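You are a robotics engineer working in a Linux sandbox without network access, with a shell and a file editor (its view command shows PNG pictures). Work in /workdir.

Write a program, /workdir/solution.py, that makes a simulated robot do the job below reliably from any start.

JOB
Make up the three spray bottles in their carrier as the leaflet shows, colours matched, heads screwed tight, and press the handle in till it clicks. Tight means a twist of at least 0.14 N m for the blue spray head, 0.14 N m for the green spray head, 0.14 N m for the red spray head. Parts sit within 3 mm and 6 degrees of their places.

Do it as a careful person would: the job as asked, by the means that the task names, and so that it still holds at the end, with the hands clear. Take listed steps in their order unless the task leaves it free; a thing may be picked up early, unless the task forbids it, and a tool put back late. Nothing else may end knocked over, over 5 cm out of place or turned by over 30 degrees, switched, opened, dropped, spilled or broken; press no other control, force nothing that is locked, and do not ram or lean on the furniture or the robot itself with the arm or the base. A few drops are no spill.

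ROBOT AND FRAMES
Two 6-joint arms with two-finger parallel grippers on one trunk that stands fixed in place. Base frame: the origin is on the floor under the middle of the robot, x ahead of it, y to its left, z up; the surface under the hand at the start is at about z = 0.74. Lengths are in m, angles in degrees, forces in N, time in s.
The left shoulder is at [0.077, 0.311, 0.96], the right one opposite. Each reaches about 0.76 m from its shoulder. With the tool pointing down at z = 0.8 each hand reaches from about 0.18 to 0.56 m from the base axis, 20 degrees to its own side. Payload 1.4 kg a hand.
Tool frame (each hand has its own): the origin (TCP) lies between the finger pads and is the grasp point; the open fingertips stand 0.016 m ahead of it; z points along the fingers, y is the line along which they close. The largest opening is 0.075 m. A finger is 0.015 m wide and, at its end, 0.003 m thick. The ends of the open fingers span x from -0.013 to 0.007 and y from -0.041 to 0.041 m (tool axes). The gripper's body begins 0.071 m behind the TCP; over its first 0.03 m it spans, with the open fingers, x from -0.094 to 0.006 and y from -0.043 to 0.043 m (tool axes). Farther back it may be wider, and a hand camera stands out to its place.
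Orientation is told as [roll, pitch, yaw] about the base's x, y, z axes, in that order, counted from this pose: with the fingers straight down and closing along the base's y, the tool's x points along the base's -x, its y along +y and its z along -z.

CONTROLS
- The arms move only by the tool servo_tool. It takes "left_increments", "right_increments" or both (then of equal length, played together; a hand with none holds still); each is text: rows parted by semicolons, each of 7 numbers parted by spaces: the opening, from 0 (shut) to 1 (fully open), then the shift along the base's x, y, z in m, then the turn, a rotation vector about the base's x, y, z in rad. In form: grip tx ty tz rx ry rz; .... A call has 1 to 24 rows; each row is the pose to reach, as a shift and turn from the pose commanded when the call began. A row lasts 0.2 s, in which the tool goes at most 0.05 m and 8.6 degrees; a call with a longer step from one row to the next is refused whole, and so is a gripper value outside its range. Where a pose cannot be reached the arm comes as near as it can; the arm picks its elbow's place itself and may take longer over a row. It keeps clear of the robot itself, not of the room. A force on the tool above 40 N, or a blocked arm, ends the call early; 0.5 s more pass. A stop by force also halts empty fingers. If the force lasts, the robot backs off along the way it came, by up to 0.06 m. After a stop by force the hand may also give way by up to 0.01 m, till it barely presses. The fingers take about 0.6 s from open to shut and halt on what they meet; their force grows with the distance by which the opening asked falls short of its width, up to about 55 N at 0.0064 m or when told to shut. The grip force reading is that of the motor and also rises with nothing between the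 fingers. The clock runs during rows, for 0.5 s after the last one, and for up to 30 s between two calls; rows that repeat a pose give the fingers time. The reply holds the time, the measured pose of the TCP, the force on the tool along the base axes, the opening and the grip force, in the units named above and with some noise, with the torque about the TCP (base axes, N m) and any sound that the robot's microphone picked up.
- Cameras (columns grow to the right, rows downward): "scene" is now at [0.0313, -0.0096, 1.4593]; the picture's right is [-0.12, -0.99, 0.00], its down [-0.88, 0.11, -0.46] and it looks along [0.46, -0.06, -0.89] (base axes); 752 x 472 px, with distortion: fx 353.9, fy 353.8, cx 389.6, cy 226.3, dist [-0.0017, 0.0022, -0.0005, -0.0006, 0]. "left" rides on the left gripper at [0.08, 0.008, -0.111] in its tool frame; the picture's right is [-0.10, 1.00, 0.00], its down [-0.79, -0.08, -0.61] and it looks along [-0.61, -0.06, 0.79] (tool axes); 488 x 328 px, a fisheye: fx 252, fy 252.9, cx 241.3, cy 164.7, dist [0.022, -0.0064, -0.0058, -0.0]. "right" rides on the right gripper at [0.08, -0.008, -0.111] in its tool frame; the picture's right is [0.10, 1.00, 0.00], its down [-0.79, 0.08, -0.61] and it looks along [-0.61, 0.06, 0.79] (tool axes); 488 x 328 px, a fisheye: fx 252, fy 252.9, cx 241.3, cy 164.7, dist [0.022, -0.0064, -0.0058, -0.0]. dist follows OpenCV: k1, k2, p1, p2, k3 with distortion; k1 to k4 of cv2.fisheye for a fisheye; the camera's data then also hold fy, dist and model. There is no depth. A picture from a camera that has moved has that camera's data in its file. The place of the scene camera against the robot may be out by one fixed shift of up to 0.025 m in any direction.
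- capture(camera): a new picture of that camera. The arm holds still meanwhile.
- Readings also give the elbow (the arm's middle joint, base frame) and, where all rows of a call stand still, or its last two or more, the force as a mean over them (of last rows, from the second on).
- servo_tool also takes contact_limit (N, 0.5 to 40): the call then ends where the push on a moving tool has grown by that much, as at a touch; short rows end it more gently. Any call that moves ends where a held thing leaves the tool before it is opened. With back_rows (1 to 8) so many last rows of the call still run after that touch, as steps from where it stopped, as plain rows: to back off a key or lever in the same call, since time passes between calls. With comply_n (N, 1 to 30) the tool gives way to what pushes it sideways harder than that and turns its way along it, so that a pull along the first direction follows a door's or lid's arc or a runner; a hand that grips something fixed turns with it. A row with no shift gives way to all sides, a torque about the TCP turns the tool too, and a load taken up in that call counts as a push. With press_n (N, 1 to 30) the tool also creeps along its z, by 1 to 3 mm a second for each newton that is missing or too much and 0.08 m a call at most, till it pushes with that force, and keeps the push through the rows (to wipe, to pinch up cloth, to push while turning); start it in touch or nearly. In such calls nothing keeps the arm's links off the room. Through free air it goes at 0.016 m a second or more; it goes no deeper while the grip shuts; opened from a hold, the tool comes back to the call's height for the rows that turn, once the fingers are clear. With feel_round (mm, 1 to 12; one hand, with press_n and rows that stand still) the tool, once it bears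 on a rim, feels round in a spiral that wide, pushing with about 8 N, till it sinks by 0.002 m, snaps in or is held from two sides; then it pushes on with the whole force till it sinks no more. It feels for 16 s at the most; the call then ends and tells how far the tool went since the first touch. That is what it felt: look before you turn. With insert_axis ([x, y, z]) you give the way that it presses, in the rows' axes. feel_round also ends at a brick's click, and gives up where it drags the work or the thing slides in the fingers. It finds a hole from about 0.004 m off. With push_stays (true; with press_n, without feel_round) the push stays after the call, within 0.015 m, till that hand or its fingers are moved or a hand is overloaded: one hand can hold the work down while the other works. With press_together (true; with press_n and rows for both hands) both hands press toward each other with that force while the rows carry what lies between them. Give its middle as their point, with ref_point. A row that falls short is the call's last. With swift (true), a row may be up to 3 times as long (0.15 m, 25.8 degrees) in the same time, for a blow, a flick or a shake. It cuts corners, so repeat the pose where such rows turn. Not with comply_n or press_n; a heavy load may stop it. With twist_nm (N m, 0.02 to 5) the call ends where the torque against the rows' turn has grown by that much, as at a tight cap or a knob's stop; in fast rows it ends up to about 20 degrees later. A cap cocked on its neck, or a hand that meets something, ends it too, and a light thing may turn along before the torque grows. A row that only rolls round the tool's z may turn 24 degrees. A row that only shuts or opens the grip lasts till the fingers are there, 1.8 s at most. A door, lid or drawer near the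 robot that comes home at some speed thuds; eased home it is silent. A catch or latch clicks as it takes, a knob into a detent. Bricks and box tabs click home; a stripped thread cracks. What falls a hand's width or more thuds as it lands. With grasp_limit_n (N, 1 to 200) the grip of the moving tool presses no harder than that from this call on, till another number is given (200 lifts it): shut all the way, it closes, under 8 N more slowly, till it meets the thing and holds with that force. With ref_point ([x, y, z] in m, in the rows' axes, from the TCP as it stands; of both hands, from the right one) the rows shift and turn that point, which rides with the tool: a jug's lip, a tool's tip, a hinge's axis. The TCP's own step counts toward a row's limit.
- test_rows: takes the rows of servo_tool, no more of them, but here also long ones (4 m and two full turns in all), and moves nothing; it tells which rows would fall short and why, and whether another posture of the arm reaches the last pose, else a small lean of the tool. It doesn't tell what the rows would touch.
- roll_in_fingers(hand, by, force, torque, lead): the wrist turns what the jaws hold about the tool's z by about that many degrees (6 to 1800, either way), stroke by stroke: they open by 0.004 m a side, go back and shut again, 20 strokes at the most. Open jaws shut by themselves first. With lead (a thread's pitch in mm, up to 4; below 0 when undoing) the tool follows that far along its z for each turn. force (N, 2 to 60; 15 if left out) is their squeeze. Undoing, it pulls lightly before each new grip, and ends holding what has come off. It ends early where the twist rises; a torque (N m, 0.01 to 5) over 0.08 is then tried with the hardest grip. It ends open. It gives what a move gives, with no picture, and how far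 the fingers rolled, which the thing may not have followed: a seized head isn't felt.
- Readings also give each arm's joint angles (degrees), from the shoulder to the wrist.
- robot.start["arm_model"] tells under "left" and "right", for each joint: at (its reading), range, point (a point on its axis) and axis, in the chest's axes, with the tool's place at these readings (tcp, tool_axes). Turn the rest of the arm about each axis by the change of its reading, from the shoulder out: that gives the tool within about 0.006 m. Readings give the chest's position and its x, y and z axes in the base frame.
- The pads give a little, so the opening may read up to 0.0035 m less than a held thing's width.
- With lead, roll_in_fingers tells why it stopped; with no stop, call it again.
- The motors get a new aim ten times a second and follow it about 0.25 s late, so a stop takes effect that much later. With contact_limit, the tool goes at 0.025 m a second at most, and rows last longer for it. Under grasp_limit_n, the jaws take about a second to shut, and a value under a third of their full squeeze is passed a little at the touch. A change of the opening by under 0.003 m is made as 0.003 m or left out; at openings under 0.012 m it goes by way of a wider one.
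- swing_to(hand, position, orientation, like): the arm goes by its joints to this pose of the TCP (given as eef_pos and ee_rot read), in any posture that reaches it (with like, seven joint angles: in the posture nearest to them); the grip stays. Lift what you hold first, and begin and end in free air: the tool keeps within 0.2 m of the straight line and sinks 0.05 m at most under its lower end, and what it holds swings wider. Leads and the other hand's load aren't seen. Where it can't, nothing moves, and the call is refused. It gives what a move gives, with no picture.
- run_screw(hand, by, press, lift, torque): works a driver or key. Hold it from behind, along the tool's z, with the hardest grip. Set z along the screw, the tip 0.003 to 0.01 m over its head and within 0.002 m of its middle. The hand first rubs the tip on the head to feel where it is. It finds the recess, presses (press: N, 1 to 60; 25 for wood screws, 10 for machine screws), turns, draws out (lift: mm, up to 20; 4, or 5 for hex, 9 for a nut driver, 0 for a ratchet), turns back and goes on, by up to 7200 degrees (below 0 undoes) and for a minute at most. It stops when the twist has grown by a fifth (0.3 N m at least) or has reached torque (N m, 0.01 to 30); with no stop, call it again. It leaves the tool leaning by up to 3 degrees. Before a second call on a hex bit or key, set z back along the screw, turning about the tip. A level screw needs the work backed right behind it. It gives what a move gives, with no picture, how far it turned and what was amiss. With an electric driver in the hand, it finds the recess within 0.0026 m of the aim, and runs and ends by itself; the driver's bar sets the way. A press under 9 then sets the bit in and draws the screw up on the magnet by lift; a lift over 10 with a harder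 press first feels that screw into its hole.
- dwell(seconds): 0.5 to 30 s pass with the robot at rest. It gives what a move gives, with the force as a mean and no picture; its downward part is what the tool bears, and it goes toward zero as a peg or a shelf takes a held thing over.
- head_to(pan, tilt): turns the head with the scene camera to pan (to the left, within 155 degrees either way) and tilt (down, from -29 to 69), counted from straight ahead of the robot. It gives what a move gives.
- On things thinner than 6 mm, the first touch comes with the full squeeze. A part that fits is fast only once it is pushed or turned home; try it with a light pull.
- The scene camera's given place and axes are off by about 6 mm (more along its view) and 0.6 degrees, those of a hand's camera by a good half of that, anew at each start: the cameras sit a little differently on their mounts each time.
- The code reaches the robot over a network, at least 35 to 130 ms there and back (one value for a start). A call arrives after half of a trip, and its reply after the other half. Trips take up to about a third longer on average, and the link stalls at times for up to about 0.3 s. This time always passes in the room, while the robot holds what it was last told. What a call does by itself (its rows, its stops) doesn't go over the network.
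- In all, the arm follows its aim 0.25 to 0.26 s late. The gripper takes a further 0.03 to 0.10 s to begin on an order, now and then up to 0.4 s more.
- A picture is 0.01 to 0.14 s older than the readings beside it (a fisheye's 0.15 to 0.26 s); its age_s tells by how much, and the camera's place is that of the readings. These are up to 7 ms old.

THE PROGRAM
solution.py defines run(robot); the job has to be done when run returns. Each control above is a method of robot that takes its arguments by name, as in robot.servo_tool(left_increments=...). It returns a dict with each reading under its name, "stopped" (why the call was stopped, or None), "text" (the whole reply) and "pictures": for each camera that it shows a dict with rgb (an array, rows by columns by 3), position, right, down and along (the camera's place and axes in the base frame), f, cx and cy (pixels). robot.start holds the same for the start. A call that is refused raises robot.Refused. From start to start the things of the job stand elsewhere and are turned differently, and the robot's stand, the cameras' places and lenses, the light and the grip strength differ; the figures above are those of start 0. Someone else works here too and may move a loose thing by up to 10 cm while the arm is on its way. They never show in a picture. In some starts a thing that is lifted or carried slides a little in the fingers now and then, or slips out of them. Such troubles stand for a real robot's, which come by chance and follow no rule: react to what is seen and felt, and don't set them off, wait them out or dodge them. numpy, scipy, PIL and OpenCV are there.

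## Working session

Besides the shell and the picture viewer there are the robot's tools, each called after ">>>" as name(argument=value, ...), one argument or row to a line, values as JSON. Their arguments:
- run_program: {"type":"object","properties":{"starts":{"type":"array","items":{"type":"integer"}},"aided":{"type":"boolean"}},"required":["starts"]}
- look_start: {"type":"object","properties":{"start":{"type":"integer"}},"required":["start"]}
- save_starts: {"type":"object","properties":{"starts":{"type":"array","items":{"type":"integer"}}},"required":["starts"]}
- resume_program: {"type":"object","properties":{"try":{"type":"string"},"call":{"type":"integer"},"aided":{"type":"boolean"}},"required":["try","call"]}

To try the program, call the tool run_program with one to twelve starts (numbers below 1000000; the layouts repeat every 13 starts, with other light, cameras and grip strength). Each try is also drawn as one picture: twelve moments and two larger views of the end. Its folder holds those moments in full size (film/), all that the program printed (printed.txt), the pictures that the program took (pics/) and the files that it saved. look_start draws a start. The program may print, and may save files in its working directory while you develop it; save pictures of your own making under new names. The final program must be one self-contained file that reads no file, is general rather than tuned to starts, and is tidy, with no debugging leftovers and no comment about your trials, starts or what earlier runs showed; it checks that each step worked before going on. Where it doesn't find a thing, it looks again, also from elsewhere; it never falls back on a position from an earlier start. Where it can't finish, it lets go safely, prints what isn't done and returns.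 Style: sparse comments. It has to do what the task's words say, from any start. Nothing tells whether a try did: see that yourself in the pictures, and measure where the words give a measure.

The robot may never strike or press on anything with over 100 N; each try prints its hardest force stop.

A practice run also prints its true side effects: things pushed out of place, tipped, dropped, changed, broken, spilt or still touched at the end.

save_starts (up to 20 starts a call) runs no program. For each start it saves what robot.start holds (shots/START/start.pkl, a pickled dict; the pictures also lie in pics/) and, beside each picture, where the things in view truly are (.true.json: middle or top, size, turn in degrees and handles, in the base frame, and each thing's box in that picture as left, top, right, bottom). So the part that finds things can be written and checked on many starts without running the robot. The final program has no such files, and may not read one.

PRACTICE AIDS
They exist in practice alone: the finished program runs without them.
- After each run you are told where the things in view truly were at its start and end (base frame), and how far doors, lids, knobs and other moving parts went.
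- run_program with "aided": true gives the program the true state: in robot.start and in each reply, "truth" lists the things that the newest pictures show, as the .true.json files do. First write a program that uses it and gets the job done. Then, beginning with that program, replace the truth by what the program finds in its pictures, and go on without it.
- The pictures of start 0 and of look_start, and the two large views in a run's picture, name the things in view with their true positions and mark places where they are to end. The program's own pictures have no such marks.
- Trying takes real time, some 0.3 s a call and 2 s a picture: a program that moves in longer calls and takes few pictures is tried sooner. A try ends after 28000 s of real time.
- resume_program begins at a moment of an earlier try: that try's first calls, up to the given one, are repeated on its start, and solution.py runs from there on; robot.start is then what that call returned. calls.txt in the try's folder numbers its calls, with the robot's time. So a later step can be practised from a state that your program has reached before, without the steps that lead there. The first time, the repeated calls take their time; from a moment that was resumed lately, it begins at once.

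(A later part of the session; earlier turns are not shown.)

```bash
cd /workdir/dev; ls; wc -l src/*.py; cat mk.sh build.sh; cat wrap.py
```

```text
build.sh
cal_004_start1.pkl
cal_004_start15.pkl
cal_004_start2.pkl
cal_004_start3.pkl
dv.py
e1.py
e2.py
e3.py
e4.py
e5.py
ed.py
err.py
err_004_start1.pkl
err_004_start2.pkl
err_004_start3.pkl
ev.py
fr2.py
fric.py
fv.py
gn.py
kfit.py
kfit2.py
kid.py
kin0.py
l1.txt
l2.txt
lay.py
lint.py
lm.py
mk.sh
ortho.py
p1.py
q1.py
q10.py
q11.py
q12.py
q2.py
q3.py
q4.py
q5.py
q6.py
q7.py
q8.py
q9.py
resume.json
resume.pkl
rs.py
sfm.py
sfm_004_start1.pkl
sfm_004_start15.pkl
sfm_004_start2.pkl
sfm_004_start3.pkl
shapefit.py
shapefit2.py
sight_028_start2.pkl
sight_028_start5.pkl
sol.py
src
src_032
st.py
t1.py
t2.py
t3.py
t4.py
t5.py
util.py
why.py
why2.py
wrap.py
x1.py
x10.py
x11.py
x12.py
x13.py
x14.py
x15.py
x16.py
x17.py
x2.py
x3.py
x4.py
x5.py
x6.py
x7.py
x8.py
x9.py
x_base.py
   111 src/10_geometry.py
   153 src/20_shapes.py
   179 src/30_arms.py
   337 src/40_vision.py
   146 src/50_planning.py
   245 src/55_grasps.py
   222 src/60_cell.py
   201 src/70_survey.py
   192 src/80_handling.py
   231 src/90_job.py
  2017 total
#!/bin/bash
cd /workdir && dev/build.sh && (cat dev/sol.py dev/wrap.py; echo "STOP = ${1:-99}") > solution.py && python -c "import solution" && rm -rf __pycache__
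#!/bin/bash
cd /workdir && cat dev/src/[0-9]*.py > dev/sol.py


# ======== development wrapper ========
import os, pickle, time, json, traceback, glob, functools
np.set_printoptions(precision=1, suppress=True, linewidth=220)
cv2.setNumThreads(1)
class Tap:
    def __init__(s, robot):
        s.rb = robot; s.start = robot.start; s.Refused = robot.Refused; s.n = 0; s.truth = {}; s.f = open('calls.pkl', 'wb'); s.last = None; s.t = 0; s.state = robot.start
        pickle.dump(robot.start, s.f)
    def __getattr__(s, name):
        def call(**k):
            s.n += 1
            r = getattr(s.rb, name)(**k)
            for t in r.get('truth') or []: s.truth[t['name'] + (str(t['centre']) if 'tube' in t['name'] else '')] = t
            s.last = r
            if 't' in r: s.t = r['t']; s.state = r
            small = {a: b for a, b in r.items() if a not in ('text', 'pictures')}
            small['pictures'] = {c: {a: (cv2.imencode('.png', b)[1] if a == 'rgb' else b) for a, b in p.items()} for c, p in r.get('pictures', {}).items()}
            pickle.dump((name, k, small), s.f); s.f.flush()
            odd = {a: b for a, b in r.items() if b and not a.startswith(('left_', 'right_', 'chest', 'head pan')) and a not in ('t', 'truth', 'pictures', 'text') and 'allow' not in a}
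            if odd: log('!!', name, str(odd)[:300])
            return r
        return call
TAP = None; JOB = None; LOG = None; DEPTH = [0]; CKS = [None, 0]; FITS = None
def log(*a): print('%4d %6.1f' % (TAP.n, TAP.t), ' ' * DEPTH[0], *a, file=LOG, flush=True)
def show(x):
    if isinstance(x, Arm): return x.side[0].upper()
    if isinstance(x, Thing): return x.name
    if isinstance(x, (list, tuple)): return '(' + ','.join(filter(None, map(show, x))) + ')' if len(x) < 6 else ''
    if isinstance(x, (float, np.floating)): return '%.3g' % x
    if isinstance(x, (str, int, np.integer, bool, np.bool_)): return str(x)
    return ''
def mmdeg(t): return np.r_[t[:3] * 1e3, t[3:] / DEG]
def trace(cls, name, after=None):
    f = getattr(cls, name)
    def g(self, *a, **k):
        if after is None: log(name, *filter(None, map(show, a)))
        DEPTH[0] += 1
        try: r = f(self, *a, **k)
        finally: DEPTH[0] -= 1
        if after: log(name, after(self, a, k, r))
        return r
    setattr(cls, name, g)
def gdesc(thing, i):
    G = GRASPS[thing.kind]; p = G.poses[i]; return 'w%.0f t%.0f' % (G.width[i] * 1e3, math.degrees(math.acos(-p[2, 2])) * (1 if p[2, 0] <= 0 else -1))
def instrument():
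    for n in 'refresh locate search pick hand_over put_down insert let_go screw press_handle track_carrier fit_in recover'.split(): trace(Job, n)
    trace(Job, 'close_in', lambda s, a, k, r: '%s %s open %.1f' % (show(a[:2]), gdesc(a[1], a[2]), a[0].opening * 1e3))
    trace(Job, 'slide', lambda s, a, k, r: '%s miss %s F %s %s' % (show(a[0]), mmdeg(np.r_[a[0].pose[:3, 3] - a[1][:3, 3], twist_of(a[0].pose @ inv(a[1]))[3:]]), a[0].force, 'CL' if 'contact_limit' in k else '') + (' part %s' % ((a[0].held.pose[:3, 3] - (a[1] @ a[0].hold)[:3, 3]) * 1e3) if a[0].held else ''))
    trace(Job, 'check_seated', lambda s, a, k, r: '%s %s' % (r, None if a[0].pose is None else mmdeg(twist_of(inv(turned_like(seat_pose(a[0], a[1]), a[0].pose)) @ a[0].pose))))
    trace(Job, 'withdraw', lambda s, a, k, r: '%s %s F %s' % (show(a[0]), mmdeg(twist_of(inv(a[1]) @ a[0].pose)), a[0].force))
    trace(Job, 'stroke', lambda s, a, k, r: '%s %s %s' % (show(a), r, k))
    trace(Job, 'inspect', lambda s, a, k, r: '%s off %.1f' % (mmdeg(twist_of(inv(WELLS[a[0].colour] @ shift(z=.117)) @ r))[:3], s.off_outward(a[0])) if a[0].kind == 'head' else mmdeg(twist_of(r)))
    trace(Job, 'look', lambda s, a, k, r: show(a[0]) + (' NONE' if r is None else ' %s' % ((r.pose[:3, 3] - a[1].mean(0)) * 100).round()))
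    trace(Plan, 'pick', lambda s, a, k, r: show(r) + (' ' + gdesc(s.thing, r[2]) if r[0] < np.inf else '') + str(k))
    recover = Job.recover
    def recovering(self):
        pickle.dump(dict(save(self, CKS[1]), trouble=True), CKS[0]); CKS[0].flush(); recover(self)
    Job.recover = recovering
    snap = Job.snap
    def snapped(self, arm=None):
        v = snap(self, arm); v.call = TAP.n; v.balls = np.vstack([e.balls(e.q, e.opening) for e in self.arms]); return v
    Job.snap = snapped
    plain = globals()['fit']
    def fitted(guesses, views, things, *a, **k):
        r = plain(guesses, views, things, *a, **k)
        import sys; who = sys._getframe(1).f_code.co_name
        if who in ('<listcomp>', '<genexpr>'): who = sys._getframe(2).f_code.co_name
        if not who.startswith('detect'):
            pickle.dump(dict(n=TAP.n, who=who, guesses=[(g.thing.name, g.start, g.pose, g.sigma, g.anchor, g.score) for g in guesses], args=(a, k), views=[(v.call, v.pose, v.noise, v.balls.astype(np.float32)) for v in views], things={t.name: t.pose for t in things}, tubed=[t.name for t in things if t.kind == 'bottle' and len(t.shape.shades) > 5]), FITS); FITS.flush()
            log('fit', who, ' | '.join('%s %.2f/%d %s' % (g.thing.name, g.score, g.support, mmdeg(np.r_[(apply(g.pose, g.thing.shape.centre) - apply(g.start, g.thing.shape.centre))[0], twist_of(g.pose @ inv(g.start))[3:]])) for g in guesses))
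        return r
    globals()['fit'] = fitted
def save(job, k):
    name = lambda t: t and t.name
    return dict(step=k, n=TAP.n, t=TAP.t, key=TAP.state['left_eef_pos'] + TAP.state['right_eef_pos'], bench=job.bench, scene=job.scene_error, heard=job.heard,
                arms=[{**{a: getattr(arm, a) for a in 'errors given_mount command opening jaws hold grasp lag way play refused readings force torque'.split()}, 'held': name(arm.held)} for arm in job.arms],
                things={t.name: (t.pose, name(t.seat), [r.name for r in t.riders]) for t in job.things}, extra={t.name: (t.turned, t.stalls, t.tight) for t in job.things})
def restore(ck, first):
    class R: start = first
    job = Job(R); by = {t.name: t for t in job.things}
    job.bench, job.scene_error, job.heard = ck['bench'], ck['scene'], ck['heard']
    for arm, d in zip(job.arms, ck['arms']): arm.__dict__.update(d); arm.held = by.get(d['held'])
    for n, (pose, seat, riders) in ck['things'].items():
        t = by[n]; t.pose, t.seat, t.riders = pose, by.get(seat), [by[r] for r in riders]
        if t.kind == 'tube' and seat: t.seat.shape = bottle_shape(t.seat.colour, True)
    for n, e in ck.get('extra', {}).items(): by[n].turned, by[n].stalls, by[n].tight = e
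    return job
def run(robot):
    global TAP, JOB, LOG, FITS
    TAP = Tap(robot); LOG = open('log.txt', 'w'); FITS = open('fits.pkl', 'wb'); instrument(); t0 = time.time(); first = 0
    res = json.load(open('/workdir/dev/resume.json')) if robot.start.get('t', 1) != 0 else None
    cks = CKS[0] = open('ck.pkl', 'wb')
    try:
        if res:
            ck = pickle.load(open(res['ck'], 'rb')); job = restore(ck, pickle.load(open('/workdir/shots/0/start.pkl', 'rb'))); job.robot = TAP; TAP.n = ck['n']; first = ck['step']; TAP.t = ck['t']
            TAP.state = dict(left_eef_pos=ck['key'][:3], right_eef_pos=ck['key'][3:])
        else:
            job = Job(TAP); job.prepare()
        if 'experiment' in globals(): return experiment(job)
        for k, (name, step) in enumerate(job.steps()):
            if k < first: continue
            CKS[1] = k; pickle.dump(save(job, k), cks); cks.flush(); log('=====', k, name)
            if k >= STOP: break
            try: step()
            except Trouble as e: print('FAILED', k, name, e); break
    except Exception: print(traceback.format_exc()[-900:])
    print(TAP.n, 'calls, t %.0f, real %.0f, cpu %.0f' % (TAP.t, time.time() - t0, time.process_time()))
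_print = print
def print(*a, **k):
    _print(*a, **k)
    if 'file' not in k and LOG: log('PRINT', *a)
```

```bash
cd /workdir/dev; cat src/0*.py src/10_*.py src/20_*.py src/30_*.py
```

```text
"""Makes up three spray bottles in their carrier with two arms and three cameras.

Poses are 4x4 matrices in the base frame, lengths in metres, angles in degrees.
"""
import math
from itertools import product

import cv2
import numpy as np
from scipy.sparse.csgraph import dijkstra
from scipy.spatial import ConvexHull
from scipy.spatial.distance import cdist
from scipy.spatial.transform import Rotation

MM = 1e-3
DEG = math.pi / 180


class Trouble(Exception):
    """A step did not work; the caller may look again and retry."""


class OutOfBounds(Trouble):
    """The controller would not take the arm along a route."""


# ---------------------------------------------------------------- geometry

def turn(axis, angle):
    angle = np.asarray(angle, float) * DEG
    out = np.zeros(angle.shape + (4, 4))
    i, j = (axis + 1) % 3, (axis + 2) % 3
    out[..., axis, axis] = out[..., 3, 3] = 1
    out[..., i, i] = out[..., j, j] = np.cos(angle)
    out[..., j, i] = np.sin(angle)
    out[..., i, j] = -out[..., j, i]
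    return out


def rx(angle):
    return turn(0, angle)


def ry(angle):
    return turn(1, angle)


def rz(angle):
    return turn(2, angle)


def shift(x=0.0, y=0.0, z=0.0):
    x, y, z = np.broadcast_arrays(x, y, z)
    out = np.zeros(x.shape + (4, 4)) + np.eye(4)
    out[..., 0, 3], out[..., 1, 3], out[..., 2, 3] = x, y, z
    return out


def inv(pose):
    out = np.zeros_like(pose)
    out[..., :3, :3] = np.swapaxes(pose[..., :3, :3], -1, -2)
    out[..., :3, 3:] = -out[..., :3, :3] @ pose[..., :3, 3:]
    out[..., 3, 3] = 1
    return out


def apply(pose, points):
    return points @ np.swapaxes(pose[..., :3, :3], -1, -2) + pose[..., None, :3, 3]


def pose_of(twist):
    out = np.eye(4)
    out[:3, :3] = cv2.Rodrigues(np.array(twist[3:], float))[0]
    out[:3, 3] = twist[:3]
    return out


def twist_of(pose):
    return np.concatenate([pose[..., :3, 3], Rotation.from_matrix(pose[..., :3, :3]).as_rotvec()], -1)


def spread(lengths, angles):
    """Standard deviations of a pose, given in mm and degrees."""
    return np.r_[np.ones(3) * lengths * MM, np.ones(3) * angles * DEG]


def norm(vectors):
    return np.sqrt((vectors * vectors).sum(-1))


def unit(vectors):
    return vectors / (norm(vectors)[..., None] + 1e-12)


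def wrap(angle):
    return (angle + 180) % 360 - 180


def bearing(vector):
    return np.arctan2(vector[..., 1], vector[..., 0]) / DEG


def lean(pose):
    return math.acos(np.clip(pose[2, 2], -1, 1)) / DEG


def grid(*values):
    return np.array(list(product(*values)), float).T


DOWN = ry(180)


# ---------------------------------------------------------------- shapes of the things, in mm

RED, GREEN, BLUE, DARK, GREY, WHITE, BEIGE, UNKNOWN = range(8)
COLOURS = {RED: 'red', GREEN: 'green', BLUE: 'blue'}


def lathe(*profile, at=(0, 0), sides=24):
    """Corners of a round piece from (radius, height) pairs."""
    angle = np.arange(sides) * 2 * math.pi / sides
    ring = np.c_[np.cos(angle), np.sin(angle)] / (1 - (math.pi / sides) ** 2 / 6)
    return np.vstack([np.c_[ring * radius + at, np.full(sides, z)] for radius, z in profile])


def slab(*profile):
    """Corners of a piece that is symmetric in y from (x, z, width) triples."""
    return np.array([(x, side * width / 2, z) for x, z, width in profile for side in (-1, 1)])


def loft(*sections):
    """Corners of a piece along x from (x, bottom, top, width, corner radius) sections."""
    angles = np.array([11, 45, 79]) * DEG
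    return np.array([(x, side * (width / 2 - radius + radius * math.cos(a)), z + up * radius * (math.sin(a) - 1))
                     for x, bottom, top, width, radius in sections
                     for side, (z, up), a in product((-1, 1), ((bottom, -1), (top, 1)), angles)])


def box(xs, ys, zs):
    return grid(xs, ys, zs).T


class Shape:
    """A union of shaded convex pieces: its planes serve collisions and rays, its edges serve vision."""

    def __init__(self, *pieces, step=3.0):
        planes, edges, self.starts = [], [], []
        for shade, corners in pieces:
            corners = np.asarray(corners, float) * MM
            hull = ConvexHull(corners)
            bounds = np.r_[np.c_[np.eye(3), -corners.max(0)], np.c_[-np.eye(3), corners.min(0)]]
            self.starts.append(sum(map(len, planes)))
            planes.append(np.unique(np.r_[hull.equations, bounds].round(6) + 0.0, axis=0))
            normals = hull.equations[:, :3]
            for face, k in product(range(len(normals)), range(3)):
                other = hull.neighbors[face, k]
                a, b = corners[np.delete(hull.simplices[face], k)]
                if other > face and normals[face] @ normals[other] < 1 - 1e-7:
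                    count = max(1, round(norm(b - a) / MM / step))
                    rest = np.r_[(b - a) / count, normals[face], normals[other], shade]
                    edges += [np.r_[a + (b - a) * (i + .5) / count, rest] for i in range(count)]
        self.planes = np.vstack(planes).astype(np.float32)
        self.shades = np.array([shade for shade, _ in pieces])
        self.points, self.along, self.face_a, self.face_b, shades = np.hsplit(np.array(edges), [3, 6, 9, 12])
        self.edge_shades = shades[:, 0].astype(int)
        vertices = np.vstack([corners for _, corners in pieces]) * MM
        self.corners = box(*zip(vertices.min(0), vertices.max(0)))
        self.centre = self.corners.mean(0)
        self.radius = norm(vertices - self.centre).max()
        self.skin = self.points[np.unique(np.floor(self.points / .009), axis=0, return_index=True)[1]]

    def distance(self, points):
        """A lower bound of the signed distance."""
        heights = self.planes[:, :3] @ points.T.astype(np.float32) + self.planes[:, 3:]
        return np.maximum.reduceat(heights, self.starts).min(0)

    def cast(self, eye, rays):
        """For each ray, the multiple of it at which it meets the shape, and the shade there."""
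        slope = self.planes[:, :3] @ rays.T.astype(np.float32)
        slope[slope == 0] = 1e-12
        cross = -(self.planes[:, :3] @ eye.astype(np.float32) + self.planes[:, 3])[:, None] / slope
        enter = np.maximum.reduceat(np.where(slope < 0, cross, -np.inf), self.starts)
        leave = np.minimum.reduceat(np.where(slope > 0, cross, np.inf), self.starts)
        enter[(enter > leave) | (leave < 0)] = np.inf
        return enter.min(0), self.shades[enter.argmin(0)]


def tube_pieces(z=0):
    return [(WHITE, lathe((3, z), (3, z + 112), sides=12)), (DARK, lathe((4.8, z + 112), (8.6, z + 117), (9.3, z + 122))),
            (DARK, lathe((12, z + 122), (12, z + 124.4))), (DARK, lathe((6.2, z + 124.4), (6.2, z + 137)))]


def bottle_shape(colour, with_tube=False):
    top = tube_pieces(11)[2:] if with_tube else [(GREY, lathe((10, 132.7), (10, 132.75)))]
    return Shape((WHITE, lathe((25.4, 0), (25.9, 13.4))), (colour, lathe((26, 13.4), (26, 89.2))),
                 (WHITE, lathe((25.9, 89.2), (25.9, 93.5), (21.6, 104.8))), (WHITE, lathe((13, 104.8), (13, 132.7))), *top)


def ring_shape(colour):
    outer, inner = (lathe((radius, 0), (radius, 11)).reshape(2, 24, 3) for radius in (19.9, 14.7))
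    sectors = (np.hstack([outer[:, [i - 2, i - 1, i]], inner[:, [i - 2, i]]]).reshape(-1, 3) for i in range(0, 24, 2))
    return Shape(*((colour, corners) for corners in sectors))


def head_shape(colour):
    """The nozzle points along x; the origin is the middle of the collar's rim."""
    waist = (12, 32.4)
    return Shape((colour, lathe((17.2, 0), (17.2, 16.6), waist)),
                 (colour, np.r_[lathe(waist), slab((-20.9, 47.1, 18.6), (20.6, 47.4, 15.9), (-5, 47, 24.8))]),
                 (colour, loft((-30.8, 52, 65.7, 18.4, 4.1), (-19.6, 45.3, 66.8, 23.5, 4.7), (-3.4, 41.5, 67, 24.6, 9),
                               (40.7, 47.4, 66.4, 17.7, 5.5))),
                 (WHITE, loft((40.7, 47.6, 65.1, 16.8, 3.5), (51.4, 47.6, 65.1, 16.8, 3.5))),
                 (WHITE, slab((20.9, 47, 11.5), (33.4, 47, 11.5), (28.8, 22, 11.5), (35.9, 22, 11.5))),
                 (WHITE, slab((28.8, 22, 11.5), (35.9, 22, 11.5), (40.3, 2, 11.5), (43.3, 4, 11.5))))


OTHER_FACE = shift(z=.011) @ rx(180)
TUBE = Shape(*tube_pieces())
HANDLE = Shape((DARK, lathe((7.1, 0), (7.1, 205))),
               (DARK, lathe((9.3, -41.5), (10.8, -39.5), (10.8, 39.5), (9.3, 41.5))[:, ::-1] + [0, 0, 210]))
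WELLS = {RED: rz(-30) @ shift(.058, 0, .005), GREEN: rz(-150) @ shift(.058, 0, .005), BLUE: rz(90) @ shift(.058, 0, .005)}
CARRIER = Shape((GREY, lathe((97, 0), (97, 38), (95, 39.9), sides=48)), (DARK, lathe((7.2, 39.9), (7.2, 40))),
                *((colour, lathe((34.6, 39.9), (34.6, 40), at=well[:2, 3] / MM, sides=48)) for colour, well in WELLS.items()))

# The bench's frame lies on the middle of its board; x points to the leaflet.
BOARD_TOP = .749
FIXTURES = {
    'board': [(BEIGE, box((-260, 260), (-390, 390), (-9, 0)))],
    'tube stand': [(WHITE, box((-25, 25), (165, 340), (0, 45)))],
    'handle stand': [(WHITE, box((-49, 41), (-265, -175), (0, 30)))],
    'rack': [(WHITE, box((-185, -115), (-365, -145), (0, 8)))]
    + [(WHITE, lathe((10.5, 8), (10.5, 20), at=(-150, y), sides=12)) for y in (-330, -255, -180)],
    'leaflet': [(UNKNOWN, slab((68, 0, 420), (165, 266, 420), (175, 266, 420), (200, 0, 420)) + [0, 30, 0])],
    'feeder': [(UNKNOWN, box((-5, 130), (435, 565), (-9, 70)))]}
BENCH = Shape(*(piece for pieces in FIXTURES.values() for piece in pieces), step=6)
SURROUNDINGS = {
    'table': box((-1000, 1000), (-1500, 1500), (-200, -9)),
    'wall': box((350, 900), (-1500, 1500), (-9, 900)),
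    'left clutter': box((-250, 200), (620, 1500), (-9, 60)),
    'right clutter': box((-250, 200), (-1500, -620), (-9, 60)),
    'left leaflet': slab((60, 0, 800), (160, 300, 800), (300, 300, 800), (300, 0, 800)) + [0, 1080, 0],
    'right leaflet': slab((60, 0, 800), (160, 300, 800), (300, 300, 800), (300, 0, 800)) - [0, 1080, 0]}
FLOORS = ('board', 'table')
TUBE_PLACES = [shift(0, y, .005) for y in (.19, .25, .31)]
HANDLE_PLACE = shift(-.005, -.22, .005) @ rz(90)
TRUNK = Shape((UNKNOWN, lathe((50, 700), (50, 1380), sides=8)), (UNKNOWN, box((-200, 175), (-400, 400), (700, 903))), step=500)


class Thing:
    def __init__(self, name, kind, shape, colour=None, pose=None):
        self.name, self.kind, self.shape, self.colour, self.pose = name, kind, shape, colour, pose
        self.seat = None
        self.riders = []
        self.turned, self.stalls, self.tight = 0, 0, False

    @property
    def centre(self):
        return apply(self.pose, self.shape.centre)[0]

    def move(self, pose):
        for rider in self.riders:
            rider.move(pose @ inv(self.pose) @ rider.pose)
        self.pose = pose


# ---------------------------------------------------------------- arms

JOINT_LOW = np.array([-148, -88, 2, -88, 2, -118.])
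JOINT_HIGH = np.array([173, 118, 175, 88, 178, 118.])
UPPER_ARM, FOREARM, ELBOW_BEND = .264, math.hypot(.245, .06), math.atan2(.06, .245)
WRIST_TO_TCP = shift(.044, 0, .1663)
LINK_MASSES = ((1, 1.4, (0, 0, .132)), (2, 1.0, (.1225, 0, .03)), (3, .45, (0, 0, -.037)),
               (4, .4, (0, 0, -.02)), (5, .75, (-.036, 0, -.0863)))
SAG = np.array([0, .032, -.007, .381, .206, 0])  # degrees per N m that the readings miss
STIFFNESS = np.array([280, 280, 280, 14, 12, 12.]) * DEG
PLAY = np.array([.115, .03, 0, 0, 0, 0])
LEAD = PLAY + [.04, .12, .1, .27, .3, .29]  # how far a moving joint trails its aim
FULL_OPENING = .075


def finger_balls():
    balls = []
    for z, low, high, thick, count in ((14.5, -6, 7, 3, 3), (10, -9.5, 7.5, 3.6, 4), (5, -13, 8, 4.4, 4),
                                       (0, -17, 8, 5, 5), (-6, -23, 8, 6.5, 5), (-13, -29, 9, 9, 5),
                                       (-21, -37, 9, 11.5, 5), (-30, -47, 10, 16, 4), (-41, -60, 10, 22, 4),
                                       (-53, -82, 10, 29, 4), (-64, -98, 10, 33, 4)):
        balls += [(x, thick / 2, z, thick / 2) for x in np.linspace(low + thick / 2, high - thick / 2, count)]
    return np.array(balls) * MM


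FINGER = finger_balls()
PALM = np.array([(x, y, -80, 18) for x in (-82, -58, -32, -7) for y in (-31, 0, 31)]
                + [(-44, 0, z, 36) for z in (-105, -135, -165, -190)]
                + [(20, 0, -90, 12), (40, 0, -100, 12), (60, 0, -110, 13), (89, 0, -122, 18)]
                + [(89 + x, y, z - 122, 10) for x, z in ((1, 9), (9, -1), (-1, -9), (-9, 1)) for y in (-13, 13)]) * MM
LINK_BALLS = {3: np.array([(0, 0, 0, 45), (0, 0, -40, 42), (42, 0, -74, 36), (35, 0, -30, 36)]) * MM,
              2: np.array([(x, 0, 60 * min(1, x / 60), 42) for x in (0, 40, 80, 120, 160, 200)]) * MM,
              1: np.array([(0, 0, z, 45) for z in (60, 110, 160, 210)]) * MM}


HAND = np.vstack([FINGER, FINGER * [1, -1, 1, 1], PALM])
JAW_SIDE = np.r_[np.ones(len(FINGER)), -np.ones(len(FINGER)), np.zeros(len(PALM))]


def hand_balls(opening):
    """Balls (x, y, z, radius) that fill the gripper."""
    return HAND + np.asarray(opening)[..., None, None] * JAW_SIDE[:, None] * [0, .5, 0, 0]


def moved(pose, balls):
    centres = apply(pose, balls[..., :3])
    return np.concatenate([centres, np.broadcast_to(balls[..., 3:], centres.shape[:-1] + (1,))], -1)


def read_pose(reply, side):
    pose = shift(*reply[side + '_eef_pos'])
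    pose[:3, :3] = Rotation.from_euler('xyz', reply[side + '_ee_rot'], degrees=True).as_matrix()
    return pose @ DOWN


def picture_pose(picture):
    pose = shift(*picture['position'])
    pose[:3, :3] = Rotation.from_matrix(np.c_[picture['right'], picture['down'], picture['along']]).as_matrix()
    return pose


class Arm:
    """Kinematics of one arm. Joint values are the true ones unless they are called readings."""

    ERRORS = np.r_[.3, .5, .5, 4, 4, 4, np.full(3, .02), spread(5, .4)]

    def __init__(self, side, start):
        self.side, self.sign = side, 1 if side == 'right' else -1
        self.base = np.array([.06, -.3 * self.sign, .96])
        self.errors = np.zeros(15)  # joint offsets, shift of the base, camera mount
        self.given_mount = inv(read_pose(start, side)) @ picture_pose(start['pictures'][side])
        self.command = read_pose(start, side)
        self.opening = start[side + '_opening']
        self.jaws = self.opening
        self.held, self.hold = None, None  # the thing in the fingers and its pose in the tool's frame
        self.grasp = None
        self.lag = np.zeros(6)
        self.way = np.zeros(6)
        self.refused = []  # joint values at which the controller would not go on
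        self.play = np.zeros(6)
        self.readings = self.solve(self.command, self.base)
        self.update(start)

    def update(self, reply):
        readings = self.solve(read_pose(reply, self.side), self.base)
        self.play = np.clip(self.play + self.readings - readings, -PLAY, PLAY)
        self.readings = readings
        self.opening = reply[self.side + '_opening']
        self.force = np.array(reply.get(self.side + '_mean force', reply[self.side + '_force']))
        self.torque = np.array(reply[self.side + '_ft_torque'])

    def anchor(self):
        """Takes the pose at which the free arm has come to rest as the measure of its command."""
        self.lag = LEAD * self.way
        self.command = self.links(self.readings + self.play + self.lag, self.base)[5]

    def links(self, q, base=None):
        q = np.moveaxis(q, -1, 0)
        steps = (shift(*(self.base + self.errors[6:9] if base is None else base)) @ rz(self.sign * q[0]),
                 shift(.02) @ ry(q[1]), shift(z=UPPER_ARM) @ ry(q[2] - 90), shift(.245, 0, .06) @ ry(q[3] - 90),
                 shift(z=-.074) @ rx(-self.sign * (q[4] - 90)), rz(-self.sign * q[5]) @ DOWN @ WRIST_TO_TCP)
        frames = [steps[0]]
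        for step in steps[1:]:
            frames.append(frames[-1] @ step)
        return frames

    def tool(self, q):
        return self.links(q)[5]

    def solve(self, pose, base=None):
        """Joint values for tool poses; not a number where the arm is too short."""
        wrist = pose @ inv(WRIST_TO_TCP)
        place = wrist[..., :3, 3] - (self.base + self.errors[6:9] if base is None else base)
        heading = bearing(place)
        m = rz(-heading) @ wrist @ DOWN
        pitch = np.arctan2(m[..., 0, 2], m[..., 2, 2])
        out = np.hypot(place[..., 0], place[..., 1]) - .02 + .074 * np.sin(pitch)
        up = place[..., 2] + .074 * np.cos(pitch)
        with np.errstate(invalid='ignore'):
            elbow = np.arccos((out ** 2 + up ** 2 - UPPER_ARM ** 2 - FOREARM ** 2) / (2 * UPPER_ARM * FOREARM))
        q1 = np.arctan2(out, up) - np.arctan2(FOREARM * np.sin(elbow), UPPER_ARM + FOREARM * np.cos(elbow))
        q2 = elbow + ELBOW_BEND
        q4 = math.pi / 2 + self.sign * np.arcsin(np.clip(m[..., 1, 2], -1, 1))
        q5 = -self.sign * np.arctan2(m[..., 1, 0], m[..., 1, 1])
        return np.stack([self.sign * heading * DEG, q1, q2, pitch + math.pi - q1 - q2, q4, q5], -1) / DEG

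    def freedom(self, q):
        """Degrees left to the nearest joint limit, awkward wrist or straight elbow."""
        readings = q - self.errors[:6]
        low = np.maximum(JOINT_LOW, [-75, -88, 27, -88, 15, -118])
        high = np.minimum(JOINT_HIGH, [100, 118, 175, 88, 165, 118])
        return np.nan_to_num(np.minimum(readings - low, high - readings).min(-1), nan=-99)

    def axes(self, q):
        frames = self.links(q)
        ways = [frames[0][:3, 2] * self.sign, frames[1][:3, 1], frames[2][:3, 1], frames[3][:3, 1],
                frames[4][:3, 0] * -self.sign, frames[5][:3, 2] * self.sign]
        return np.array(ways), np.array([frames[i][:3, 3] for i in (0, 1, 2, 3, 4, 4)]), frames

    def levers(self, q, point):
        """Joint torques for each unit of force and of torque at a point of the tool."""
        ways, places, frames = self.axes(q)
        return np.c_[np.cross(ways, apply(frames[5], point) - places), ways]

    def sag(self, q):
        ways, places, frames = self.axes(q)
        torque = np.zeros(6)
        for link, mass, centre in LINK_MASSES:
            lever = apply(frames[link], np.array(centre)) - places
            torque += 9.81 * mass * (lever[:, 0] * ways[:, 1] - lever[:, 1] * ways[:, 0]) * (np.arange(6) <= link)
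        return SAG * torque

    def readings_for(self, q):
        return q - self.errors[:6] - self.sag(q - self.errors[:6])

    @property
    def q(self):
        return self.readings + self.play + self.errors[:6] + self.sag(self.readings)

    @property
    def pose(self):
        return self.tool(self.q)

    @property
    def mount(self):
        return self.given_mount @ pose_of(self.errors[9:])

    def balls(self, q, opening):
        frames = self.links(q)
        return np.concatenate([moved(frames[5], hand_balls(opening))]
                              + [moved(frames[link], balls) for link, balls in LINK_BALLS.items()], -2)


def padded(balls):
    """An arm's balls with the room that the controller keeps round its links."""
    rank = np.arange(balls.shape[-2])
    return balls + np.outer((rank >= len(HAND)) & (rank < len(HAND) + sum(map(len, LINK_BALLS.values()))), [0, 0, 0, .018])cat: 'src/0*.py': No such file or directory
```

```bash
cd /workdir/dev; cat src/40_*.py
```

```text
# ---------------------------------------------------------------- vision

LIGHT, YELLOW = 3, 4
CHANNELS = np.array([[1, -.5, -.5], [-.5, 1, -.5], [-.5, -.5, 1], [.3, .4, .3], [.7, .3, -1]], np.float32)
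HAND_VIEW_NOISE, OTHER_VIEW_NOISE, SCENE_VIEW_NOISE = spread(.5, .12), spread(1.8, .25), spread(2.5, .3)


def contrast(inside, outside):
    """The channel that tells two shades apart, and its sign (0 if it may go either way)."""
    if inside in COLOURS or outside in COLOURS:
        return (inside, 1) if inside in COLOURS else (outside, -1)
    if min(inside, outside) <= GREY:
        return LIGHT, -1 if inside < outside else 1
    if BEIGE in (inside, outside):
        return YELLOW, 1 if inside == BEIGE else -1
    return LIGHT, 0


CONTRAST = np.array([[contrast(a, b) for b in range(8)] for a in range(8)])


class View:
    """A picture, the pose of its camera, and what of the robot stands in it."""

    def __init__(self, picture, pose, noise, balls):
        self.picture, self.pose, self.noise = picture, pose, noise
        self.rgb = np.ascontiguousarray(picture['rgb'])
        self.height, self.width = self.rgb.shape[:2]
        self.focal = np.array([picture['f'], picture.get('fy', picture['f'])])
        self.middle = np.array([picture['cx'], picture['cy']])
        self.fisheye = picture.get('model') == 'fisheye'
        self.dist = np.array(picture.get('dist', np.zeros(5)), float)
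        self.level = max(40.0, np.percentile(self.rgb[::8, ::8, 1], 80))
        self.soft = self.soft_masks()
        self.robot = np.full((self.height, self.width), 9, np.float32)
        local = apply(inv(pose), balls[:, :3])
        depth = norm(local)
        pixels = self.project(local)
        for i in np.argsort(-depth):
            if local[i, 2] > balls[i, 3] * .8 and depth[i] > .045 and abs(pixels[i]).max() < 3000:
                radius = self.focal[0] * (balls[i, 3] + .002) / (depth[i] if self.fisheye else local[i, 2])
                cv2.circle(self.robot, tuple(map(int, pixels[i].round())), int(radius * 1.1 + 1), float(depth[i]), -1)

    def soft_masks(self):
        """Per channel, a picture in which a clear step of that channel is one of 100."""
        image = cv2.GaussianBlur(self.rgb.astype(np.float32), (0, 0), .6)
        bright = image[::6, ::6].reshape(-1, 3)
        bright = bright[(bright.min(1) > .6 * bright.max(1)) & (bright[:, 1] > .6 * self.level)]
        if len(bright) > 50:
            image *= (np.median(bright / bright[:, 1:2], 0) / [1.04, 1, .93]) ** -.7
        r, g, b = cv2.split(image + .06 * self.level)
        masks = [np.clip(((r - g - abs(g - b)) / r - .17) / .17, 0, 1), np.clip(((g - np.maximum(r, b)) / g - .08) / .13, 0, 1),
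                 np.clip(((b - np.maximum(r, g)) / b - .11) / .15, 0, 1), np.log((r + g + b) / 3 / self.level) / .35,
                 np.clip((r - b) / r, -.05, .32) / .1]
        return (np.stack(masks) * 100).astype(np.int16)

    def project(self, local):
        k = self.dist
        if self.fisheye:
            radius = np.hypot(local[:, 0], local[:, 1]) + 1e-12
            angle = np.arctan2(radius, local[:, 2])
            s = np.minimum(angle, 1.3) ** 2
            flat = local[:, :2] * (angle * (1 + s * (k[0] + s * (k[1] + s * (k[2] + s * k[3])))) / radius)[:, None]
        else:
            flat = local[:, :2] / np.maximum(local[:, 2:], 1e-3)
            s = np.minimum((flat * flat).sum(1), 3)[:, None]
            flat = flat * (1 + s * (k[0] + s * (k[1] + s * k[4])) + 2 * (flat @ k[[3, 2]])[:, None]) + s * k[[3, 2]]
        return flat * self.focal + self.middle

    def pixels(self, points):
        return self.project(apply(inv(self.pose), points))

    def ray(self, pixel):
        flat = (pixel - self.middle) / self.focal
        for _ in range(4):
            angle = norm(flat) + 1e-12
            local = np.r_[flat * math.sin(angle) / angle, math.cos(angle)] if self.fisheye else np.r_[flat, 1]
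            flat = flat + (pixel - self.project(local[None])[0]) / self.focal
        return self.pose[:3, :3] @ unit(local)

    def shows(self, pixels, depth, border=3):
        inside = ((pixels > border) & (pixels < [self.width - border - 1, self.height - border - 1])).all(1)
        u, v = np.where(inside[:, None], pixels, 0).round().astype(int).T
        return inside & (self.robot[v, u] > depth + .004)


def first_hits(eye, rays, scene):
    """Where each ray first meets one of the (shape, pose) pairs, and the shade there."""
    reach, shade = np.full(len(rays), np.inf), np.full(len(rays), UNKNOWN)
    ways = unit(rays)
    for shape, pose in scene:
        to_centre = pose[:3, :3] @ shape.centre + pose[:3, 3] - eye
        near = np.flatnonzero(to_centre @ to_centre - np.maximum(ways @ to_centre, 0) ** 2 < shape.radius ** 2)
        if len(near):
            hit, tone = shape.cast((eye - pose[:3, 3]) @ pose[:3, :3], rays[near] @ pose[:3, :3])
            shade[near] = np.where(hit < reach[near], tone, shade[near])
            reach[near] = np.minimum(hit, reach[near])
    return reach, shade


class Outline:
    """Samples along the edges that a posed shape should show in a view."""

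    def __init__(self, view, shape, pose, others, camera=None):
        camera = view.pose if camera is None else camera
        eye = camera[:3, 3]
        sight = shape.points - (eye - pose[:3, 3]) @ pose[:3, :3]
        on = np.flatnonzero((shape.face_a * sight).sum(1) * (shape.face_b * sight).sum(1) < 0)
        out = np.cross(shape.along[on], unit(sight[on]))
        length = norm(out)
        out = unit(out) * np.sign((out * (shape.face_a[on] + shape.face_b[on])).sum(1))[:, None] @ pose[:3, :3].T
        points, shade = apply(pose, shape.points[on]), shape.edge_shades[on]
        depth = norm(points - eye)
        rays = points + out * .0008 - eye
        reach, behind = first_hits(eye, rays, [(shape, pose)])
        own = np.flatnonzero(((reach - 1) * depth > -.002) & (behind != shade))
        points, out, shade, depth, length = points[own], out[own], shade[own], depth[own], length[own]
        other_reach, other = first_hits(eye, rays[own], others)
        behind = np.where(other_reach < reach[own], other, behind[own])
        to_camera = inv(camera)
        pixels = view.project(apply(to_camera, points))
        step = (view.project(apply(to_camera, points + out * MM)) - pixels) / MM
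        scale = norm(step) + 1e-9
        weight = np.minimum(length * scale / 2, 1.5) * np.where(shade == WHITE, .5, 1)
        seen = view.shows(pixels, depth) & ((other_reach - 1) * depth > np.where(other <= BLUE, -.002, -.008)) & (behind != shade)
        self.total = weight.sum() + 1e-9
        self.points, self.out, self.pixels, self.scale = points[seen], out[seen], pixels[seen], scale[seen]
        self.normal, self.weight = step[seen] / self.scale[:, None], weight[seen]
        self.channel, self.sign = CONTRAST[shade[seen], behind[seen]].T
        self.view, self.share = view, self.weight.sum() / self.total
        self.trust = self.share / (.25 + .75 * self.share)

    def match(self, radius=0.0):
        """How well the edges stand in the picture (0 to 1) at the best pixel shift within radius (m)."""
        if len(self.weight) < 6:
            return 0.0, np.zeros(2)
        view, scale = self.view, np.median(self.scale)
        pitch = max(1.0, radius * scale / 11)
        span = np.arange(-int(radius * scale / pitch), int(radius * scale / pitch) + 1) * pitch
        shifts = np.stack(np.meshgrid(span, span), -1).reshape(-1, 2).round()
        shifts = shifts[norm(shifts) <= radius * scale + 1]
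        some = slice(None, None, 1 + len(self.weight) // 90 if radius else 1)
        gap = self.normal[some] * max(1.5, .0015 * scale, pitch * .8)
        offsets = (shifts @ [1, view.width]).astype(int)[:, None] + self.channel[some] * view.width * view.height
        inner, outer = (view.soft.take(((self.pixels[some] + side * gap).round() @ [1, view.width]).astype(int) + offsets,
                                       mode='clip') for side in (-1, 1))
        step = np.where(self.sign[some] == 0, 2 * abs(inner - outer), self.sign[some] * (inner - outer))
        scores = np.clip(step / 100, -.5, 1) @ self.weight[some] / self.weight[some].sum()
        best = np.argmax(scores - .02 * norm(shifts) / (radius * scale + 1))
        return scores[best] * self.trust, shifts[best]

    def search(self, window, offset):
        """Distance (px) along each normal to the edge in the picture, and how clear that edge is (0 to 1)."""
        span = np.arange(-window - 1, window + 1.01, .5)
        where = ((self.pixels + offset)[:, None] + self.normal[:, None] * span[:, None]).astype(np.float32)
        colours = cv2.remap(self.view.rgb, where, None, cv2.INTER_LINEAR, borderMode=cv2.BORDER_REPLICATE)
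        profile = (colours @ CHANNELS[self.channel][:, :, None])[..., 0]
        drop = profile[:, :-2] - profile[:, 2:]
        drop = np.where(self.sign[:, None] == 0, abs(drop), drop * self.sign[:, None]) / self.view.level
        rows = np.arange(len(drop))
        peak = 1 + (drop[:, 1:-1] * (1 - .5 * (span[2:-2] / window) ** 2)).argmax(1)
        height = drop[rows, peak]
        around = np.clip(peak[:, None] + np.arange(-3, 4), 0, drop.shape[1] - 1)
        mass = np.maximum(drop[rows[:, None], around] - .5 * height[:, None], 0) + 1e-9
        distance = (span[1:-1][around] * mass).sum(1) / mass.sum(1)
        return distance + self.normal @ offset, np.clip((height - .012) / .06, 0, 1)


class Guess:
    """A pose with its uncertainty, stated in the axes of an anchor frame."""

    def __init__(self, thing, pose, sigma, anchor=None):
        self.thing, self.start, self.sigma = thing, pose, sigma
        self.anchor = shift(*pose[:3, 3]) if anchor is None else anchor
        self.pose, self.covariance, self.score, self.support = pose, np.diag(sigma ** 2), 0.0, 0.0


def lever(outline, frame):
    out = outline.out @ frame[:3, :3]
    return np.c_[out, np.cross(apply(inv(frame), outline.points), out)] * outline.scale[:, None]


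def fit(guesses, views, things, radius=0.0, windows=(5, 4, 3, 2.5, 2, 2), wanted=None):
    """Moves the guesses till their outlines lie on the edges in the views; radius (m) is for a first coarse shift."""
    fixed = [(t.shape, t.pose) for t in things if t.pose is not None and all(t is not g.thing for g in guesses)]
    sigma = np.concatenate([g.sigma for g in guesses] + [np.r_[view.noise, .25] for view in views])
    state = np.zeros(len(sigma))
    pairs = [(i, j) for i, j in product(range(len(guesses)), range(len(views)))
             if wanted is None or wanted(guesses[i].thing, views[j])]

    def outlines():
        for i, j in pairs:
            first = 6 * len(guesses) + 7 * j
            camera = views[j].pose @ pose_of(state[first:first + 6])
            others = fixed + [(g.thing.shape, g.pose) for g in guesses if g is not guesses[i]]
            outline = Outline(views[j], guesses[i].thing.shape, guesses[i].pose, others, camera)
            if len(outline.weight) > 5:
                yield guesses[i], outline, camera, np.r_[6 * i:6 * i + 6, first:first + 7]

    normal = np.diag(sigma ** -2.0)
    for count, window in enumerate(windows):
        blocks = []
        for guess, outline, camera, index in outlines():
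            offset = outline.match(radius)[1] if radius and not count else np.zeros(2)
            distance, clear = outline.search(window, offset)
            frame = guess.pose @ inv(guess.start) @ guess.anchor
            jacobian = np.c_[lever(outline, frame), -lever(outline, camera), np.ones(len(clear))]
            blocks.append((index, jacobian, distance - state[index[-1]], clear * outline.weight, offset.any()))
        step = np.zeros(len(sigma))
        for rounds, tolerance in enumerate((window, window / 2.5, window / 4)):
            normal, gradient = np.diag(sigma ** -2.0), -state / sigma ** 2
            for index, jacobian, distance, weight, shifted in blocks:
                miss = (distance - jacobian @ step[index]) * (rounds > 0 or not shifted)
                weighted = jacobian.T * (weight / (1 + (miss / tolerance) ** 2) ** 2 / (.35 * window) ** 2)
                normal[np.ix_(index, index)] += weighted @ jacobian
                gradient[index] += weighted @ distance
            step = np.linalg.solve(normal, gradient)
        state += step
        for i, guess in enumerate(guesses):
            guess.pose = guess.anchor @ pose_of(state[6 * i:6 * i + 6]) @ inv(guess.anchor) @ guess.start
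    covariance = np.linalg.inv(normal)
    for i, guess in enumerate(guesses):
        guess.covariance, guess.score, guess.support = covariance[6 * i:6 * i + 6, 6 * i:6 * i + 6], 0.0, 0.0
    for guess, outline, _, _ in outlines():
        weight = outline.weight.sum()
        guess.score += (outline.match()[0] - guess.score) * weight / (guess.support + weight)
        guess.support += weight
    return guesses


def blobs(view, colour):
    """Middle and radius (px) of each patch of a colour."""
    mask = cv2.morphologyEx((view.soft[colour] > 50).astype(np.uint8), cv2.MORPH_CLOSE, np.ones((3, 3), np.uint8))
    _, _, stats, middles = cv2.connectedComponentsWithStats(mask)
    return [(middle, max(stat[2:4]) / 2, stat[4]) for stat, middle in zip(stats[1:], middles[1:]) if stat[4] >= 10]


def on_level(view, pixel, height):
    ray, eye = view.ray(pixel), view.pose[:3, 3]
    return eye + ray * (height - eye[2]) / min(ray[2], -.02)


YAWS = np.arange(0, 360, 15)
# For each kind: resting poses over the board, the middle of its coloured part, and the leeway in them.
RESTS = {
    'ring': ([np.eye(4)], (0, 0, .0055), spread((20, 20, 3), (9, 9, 1))),
    'bottle': ([np.eye(4), *(shift(z=.022) @ rz(YAWS) @ ry(90))], (0, 0, .048), spread((20, 20, 4), (1.5, 1.5, 10))),
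    'head': ([*(shift(z=.008) @ rz(YAWS)), *(shift(z=.019) @ rz(YAWS) @ rx(97)), *(shift(z=.019) @ rz(YAWS) @ rx(-97))],
             (0, 0, .036), spread((20, 20, 5), (8, 8, 12)))}


def detect(thing, view, things, allowed, keep=3):
    """Guesses, best first, of where a loose coloured part rests in a view."""
    rests, middle, sigma = RESTS[thing.kind]
    others = [(t.shape, t.pose) for t in things if t.pose is not None and t is not thing]
    eye, found = view.pose[:3, 3], []
    for pixel, size, area in blobs(view, thing.colour):
        place = on_level(view, pixel, BOARD_TOP + .02)
        metres = norm(place - eye) / view.focal[0]
        if not allowed(place) or not 6e-5 < area * metres ** 2 < .02:
            continue
        radius = .012 + abs(size * metres - (.02 if thing.kind == 'ring' else .036))
        for rest in rests:
            spot = apply(rest, np.array(middle))[0]
            pose = shift(*(on_level(view, pixel, BOARD_TOP + spot[2]) - spot)) @ rest
            score, offset = Outline(view, thing.shape, pose, others).match(radius)
            place = on_level(view, pixel + offset, BOARD_TOP + spot[2])
            if score > .15 and allowed(place):
                found.append((score, shift(*(place - spot)) @ rest, shift(*place)))
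    found.sort(key=lambda item: -item[0])
    guesses = [fit([Guess(thing, pose, sigma, anchor)], [view], things)[0] for _, pose, anchor in found[:keep]]
    return sorted(guesses, key=lambda guess: -guess.score)


def detect_carrier(carrier, view, things):
    """The carrier, found by its three coloured rims."""
    eye, top = view.pose[:3, 3], BOARD_TOP + .04
    rims = []
    for colour in COLOURS:
        places = [(on_level(view, pixel, top), size) for pixel, size, _ in blobs(view, colour)]
        rims.append([place[:2] for place, size in places if .016 < size * norm(place - eye) / view.focal[0] < .07])
    model = np.array([complex(*WELLS[colour][:2, 3]) for colour in COLOURS])
    found = []
    for a, b in ((0, 1), (1, 2), (2, 0)):
        for first, second in product(rims[a], rims[b]):
            turned = complex(*(second - first)) / (model[b] - model[a])
            if abs(abs(turned) - 1) < .3:
                middle = complex(*(first + second)) / 2 - turned * (model[a] + model[b]) / 2
                scaled = eye + (np.array([middle.real, middle.imag, top]) - eye) / abs(turned) ** .5
                pose = shift(*scaled) @ rz(np.angle(turned, deg=True)) @ shift(z=-.04)
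                found.append((Outline(view, CARRIER, pose, []).match(.012)[0], pose))
    found.sort(key=lambda item: -item[0])
    guesses = [fit([Guess(carrier, pose, spread(30, (5, 5, 10)), pose)], [view], things, .012, (9, 7, 5, 4, 3, 2, 2))[0]
               for _, pose in found[:2]]
    return max(guesses, key=lambda guess: guess.score, default=None)


def detect_bench(view, carrier):
    """The bench's frame, found by the outlines of its board and stands."""
    bench, found = Thing('bench', 'fixture', BENCH), []
    for yaw in range(-60, 61, 3):
        pose = shift(*carrier.pose[:2, 3], BOARD_TOP) @ rz(yaw) @ shift(.11)
        score, offset = Outline(view, BENCH, pose, [(CARRIER, carrier.pose)]).match(.11)
        middle = pose[:3, 3]
        found.append((score, shift(*(on_level(view, view.pixels(middle[None])[0] + offset, BOARD_TOP) - middle)) @ pose))
    found.sort(key=lambda item: -item[0])
    guesses = [fit([Guess(bench, pose, spread((30, 30, 2), (.3, .3, 5)))], [view], [carrier], 0, (12, 10, 8, 6, 4, 3, 2))[0]
               for _, pose in found[:5]]
    return max(guesses, key=lambda guess: guess.score)


def calibrate(sightings, carrier_pose):
    """Fits the arms' errors and the carrier's pose to (arm, readings, camera pose, guess) sightings of the carrier."""
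    arms = list({arm: None for arm, *_ in sightings})
    data = [(arm, readings + arm.sag(readings), inv(camera) @ guess.pose,
             np.linalg.cholesky(np.linalg.inv(guess.covariance + np.diag(spread(.3, .08) ** 2))).T)
            for arm, readings, camera, guess in sightings]

    def adopt(x):
        for i, arm in enumerate(arms):
            arm.errors = x[3 + 15 * i:18 + 15 * i] * Arm.ERRORS
        return carrier_pose @ shift(*x[:2] * .02) @ rz(x[2] * 2)

    def misses(x):
        pose = adopt(x)
        return np.array([root @ twist_of(inv(arm.tool(q + arm.errors[:6]) @ arm.mount @ seen) @ pose)
                         for arm, q, seen, root in data])

    x = np.zeros(3 + 15 * len(arms))
    for tolerance in (300, 60, 20, 8, 5, 5):
        miss = misses(x)
        weight = (1 / np.hypot(1, norm(miss) / tolerance)).repeat(6)
        jacobian = np.array([(misses(x + step) - miss).ravel() * 1e3 * weight for step in np.eye(len(x)) * 1e-3])
        x -= np.linalg.solve(jacobian @ jacobian.T + np.eye(len(x)), jacobian @ (miss.ravel() * weight) + x)
    return norm(misses(x)), adopt(x)
```

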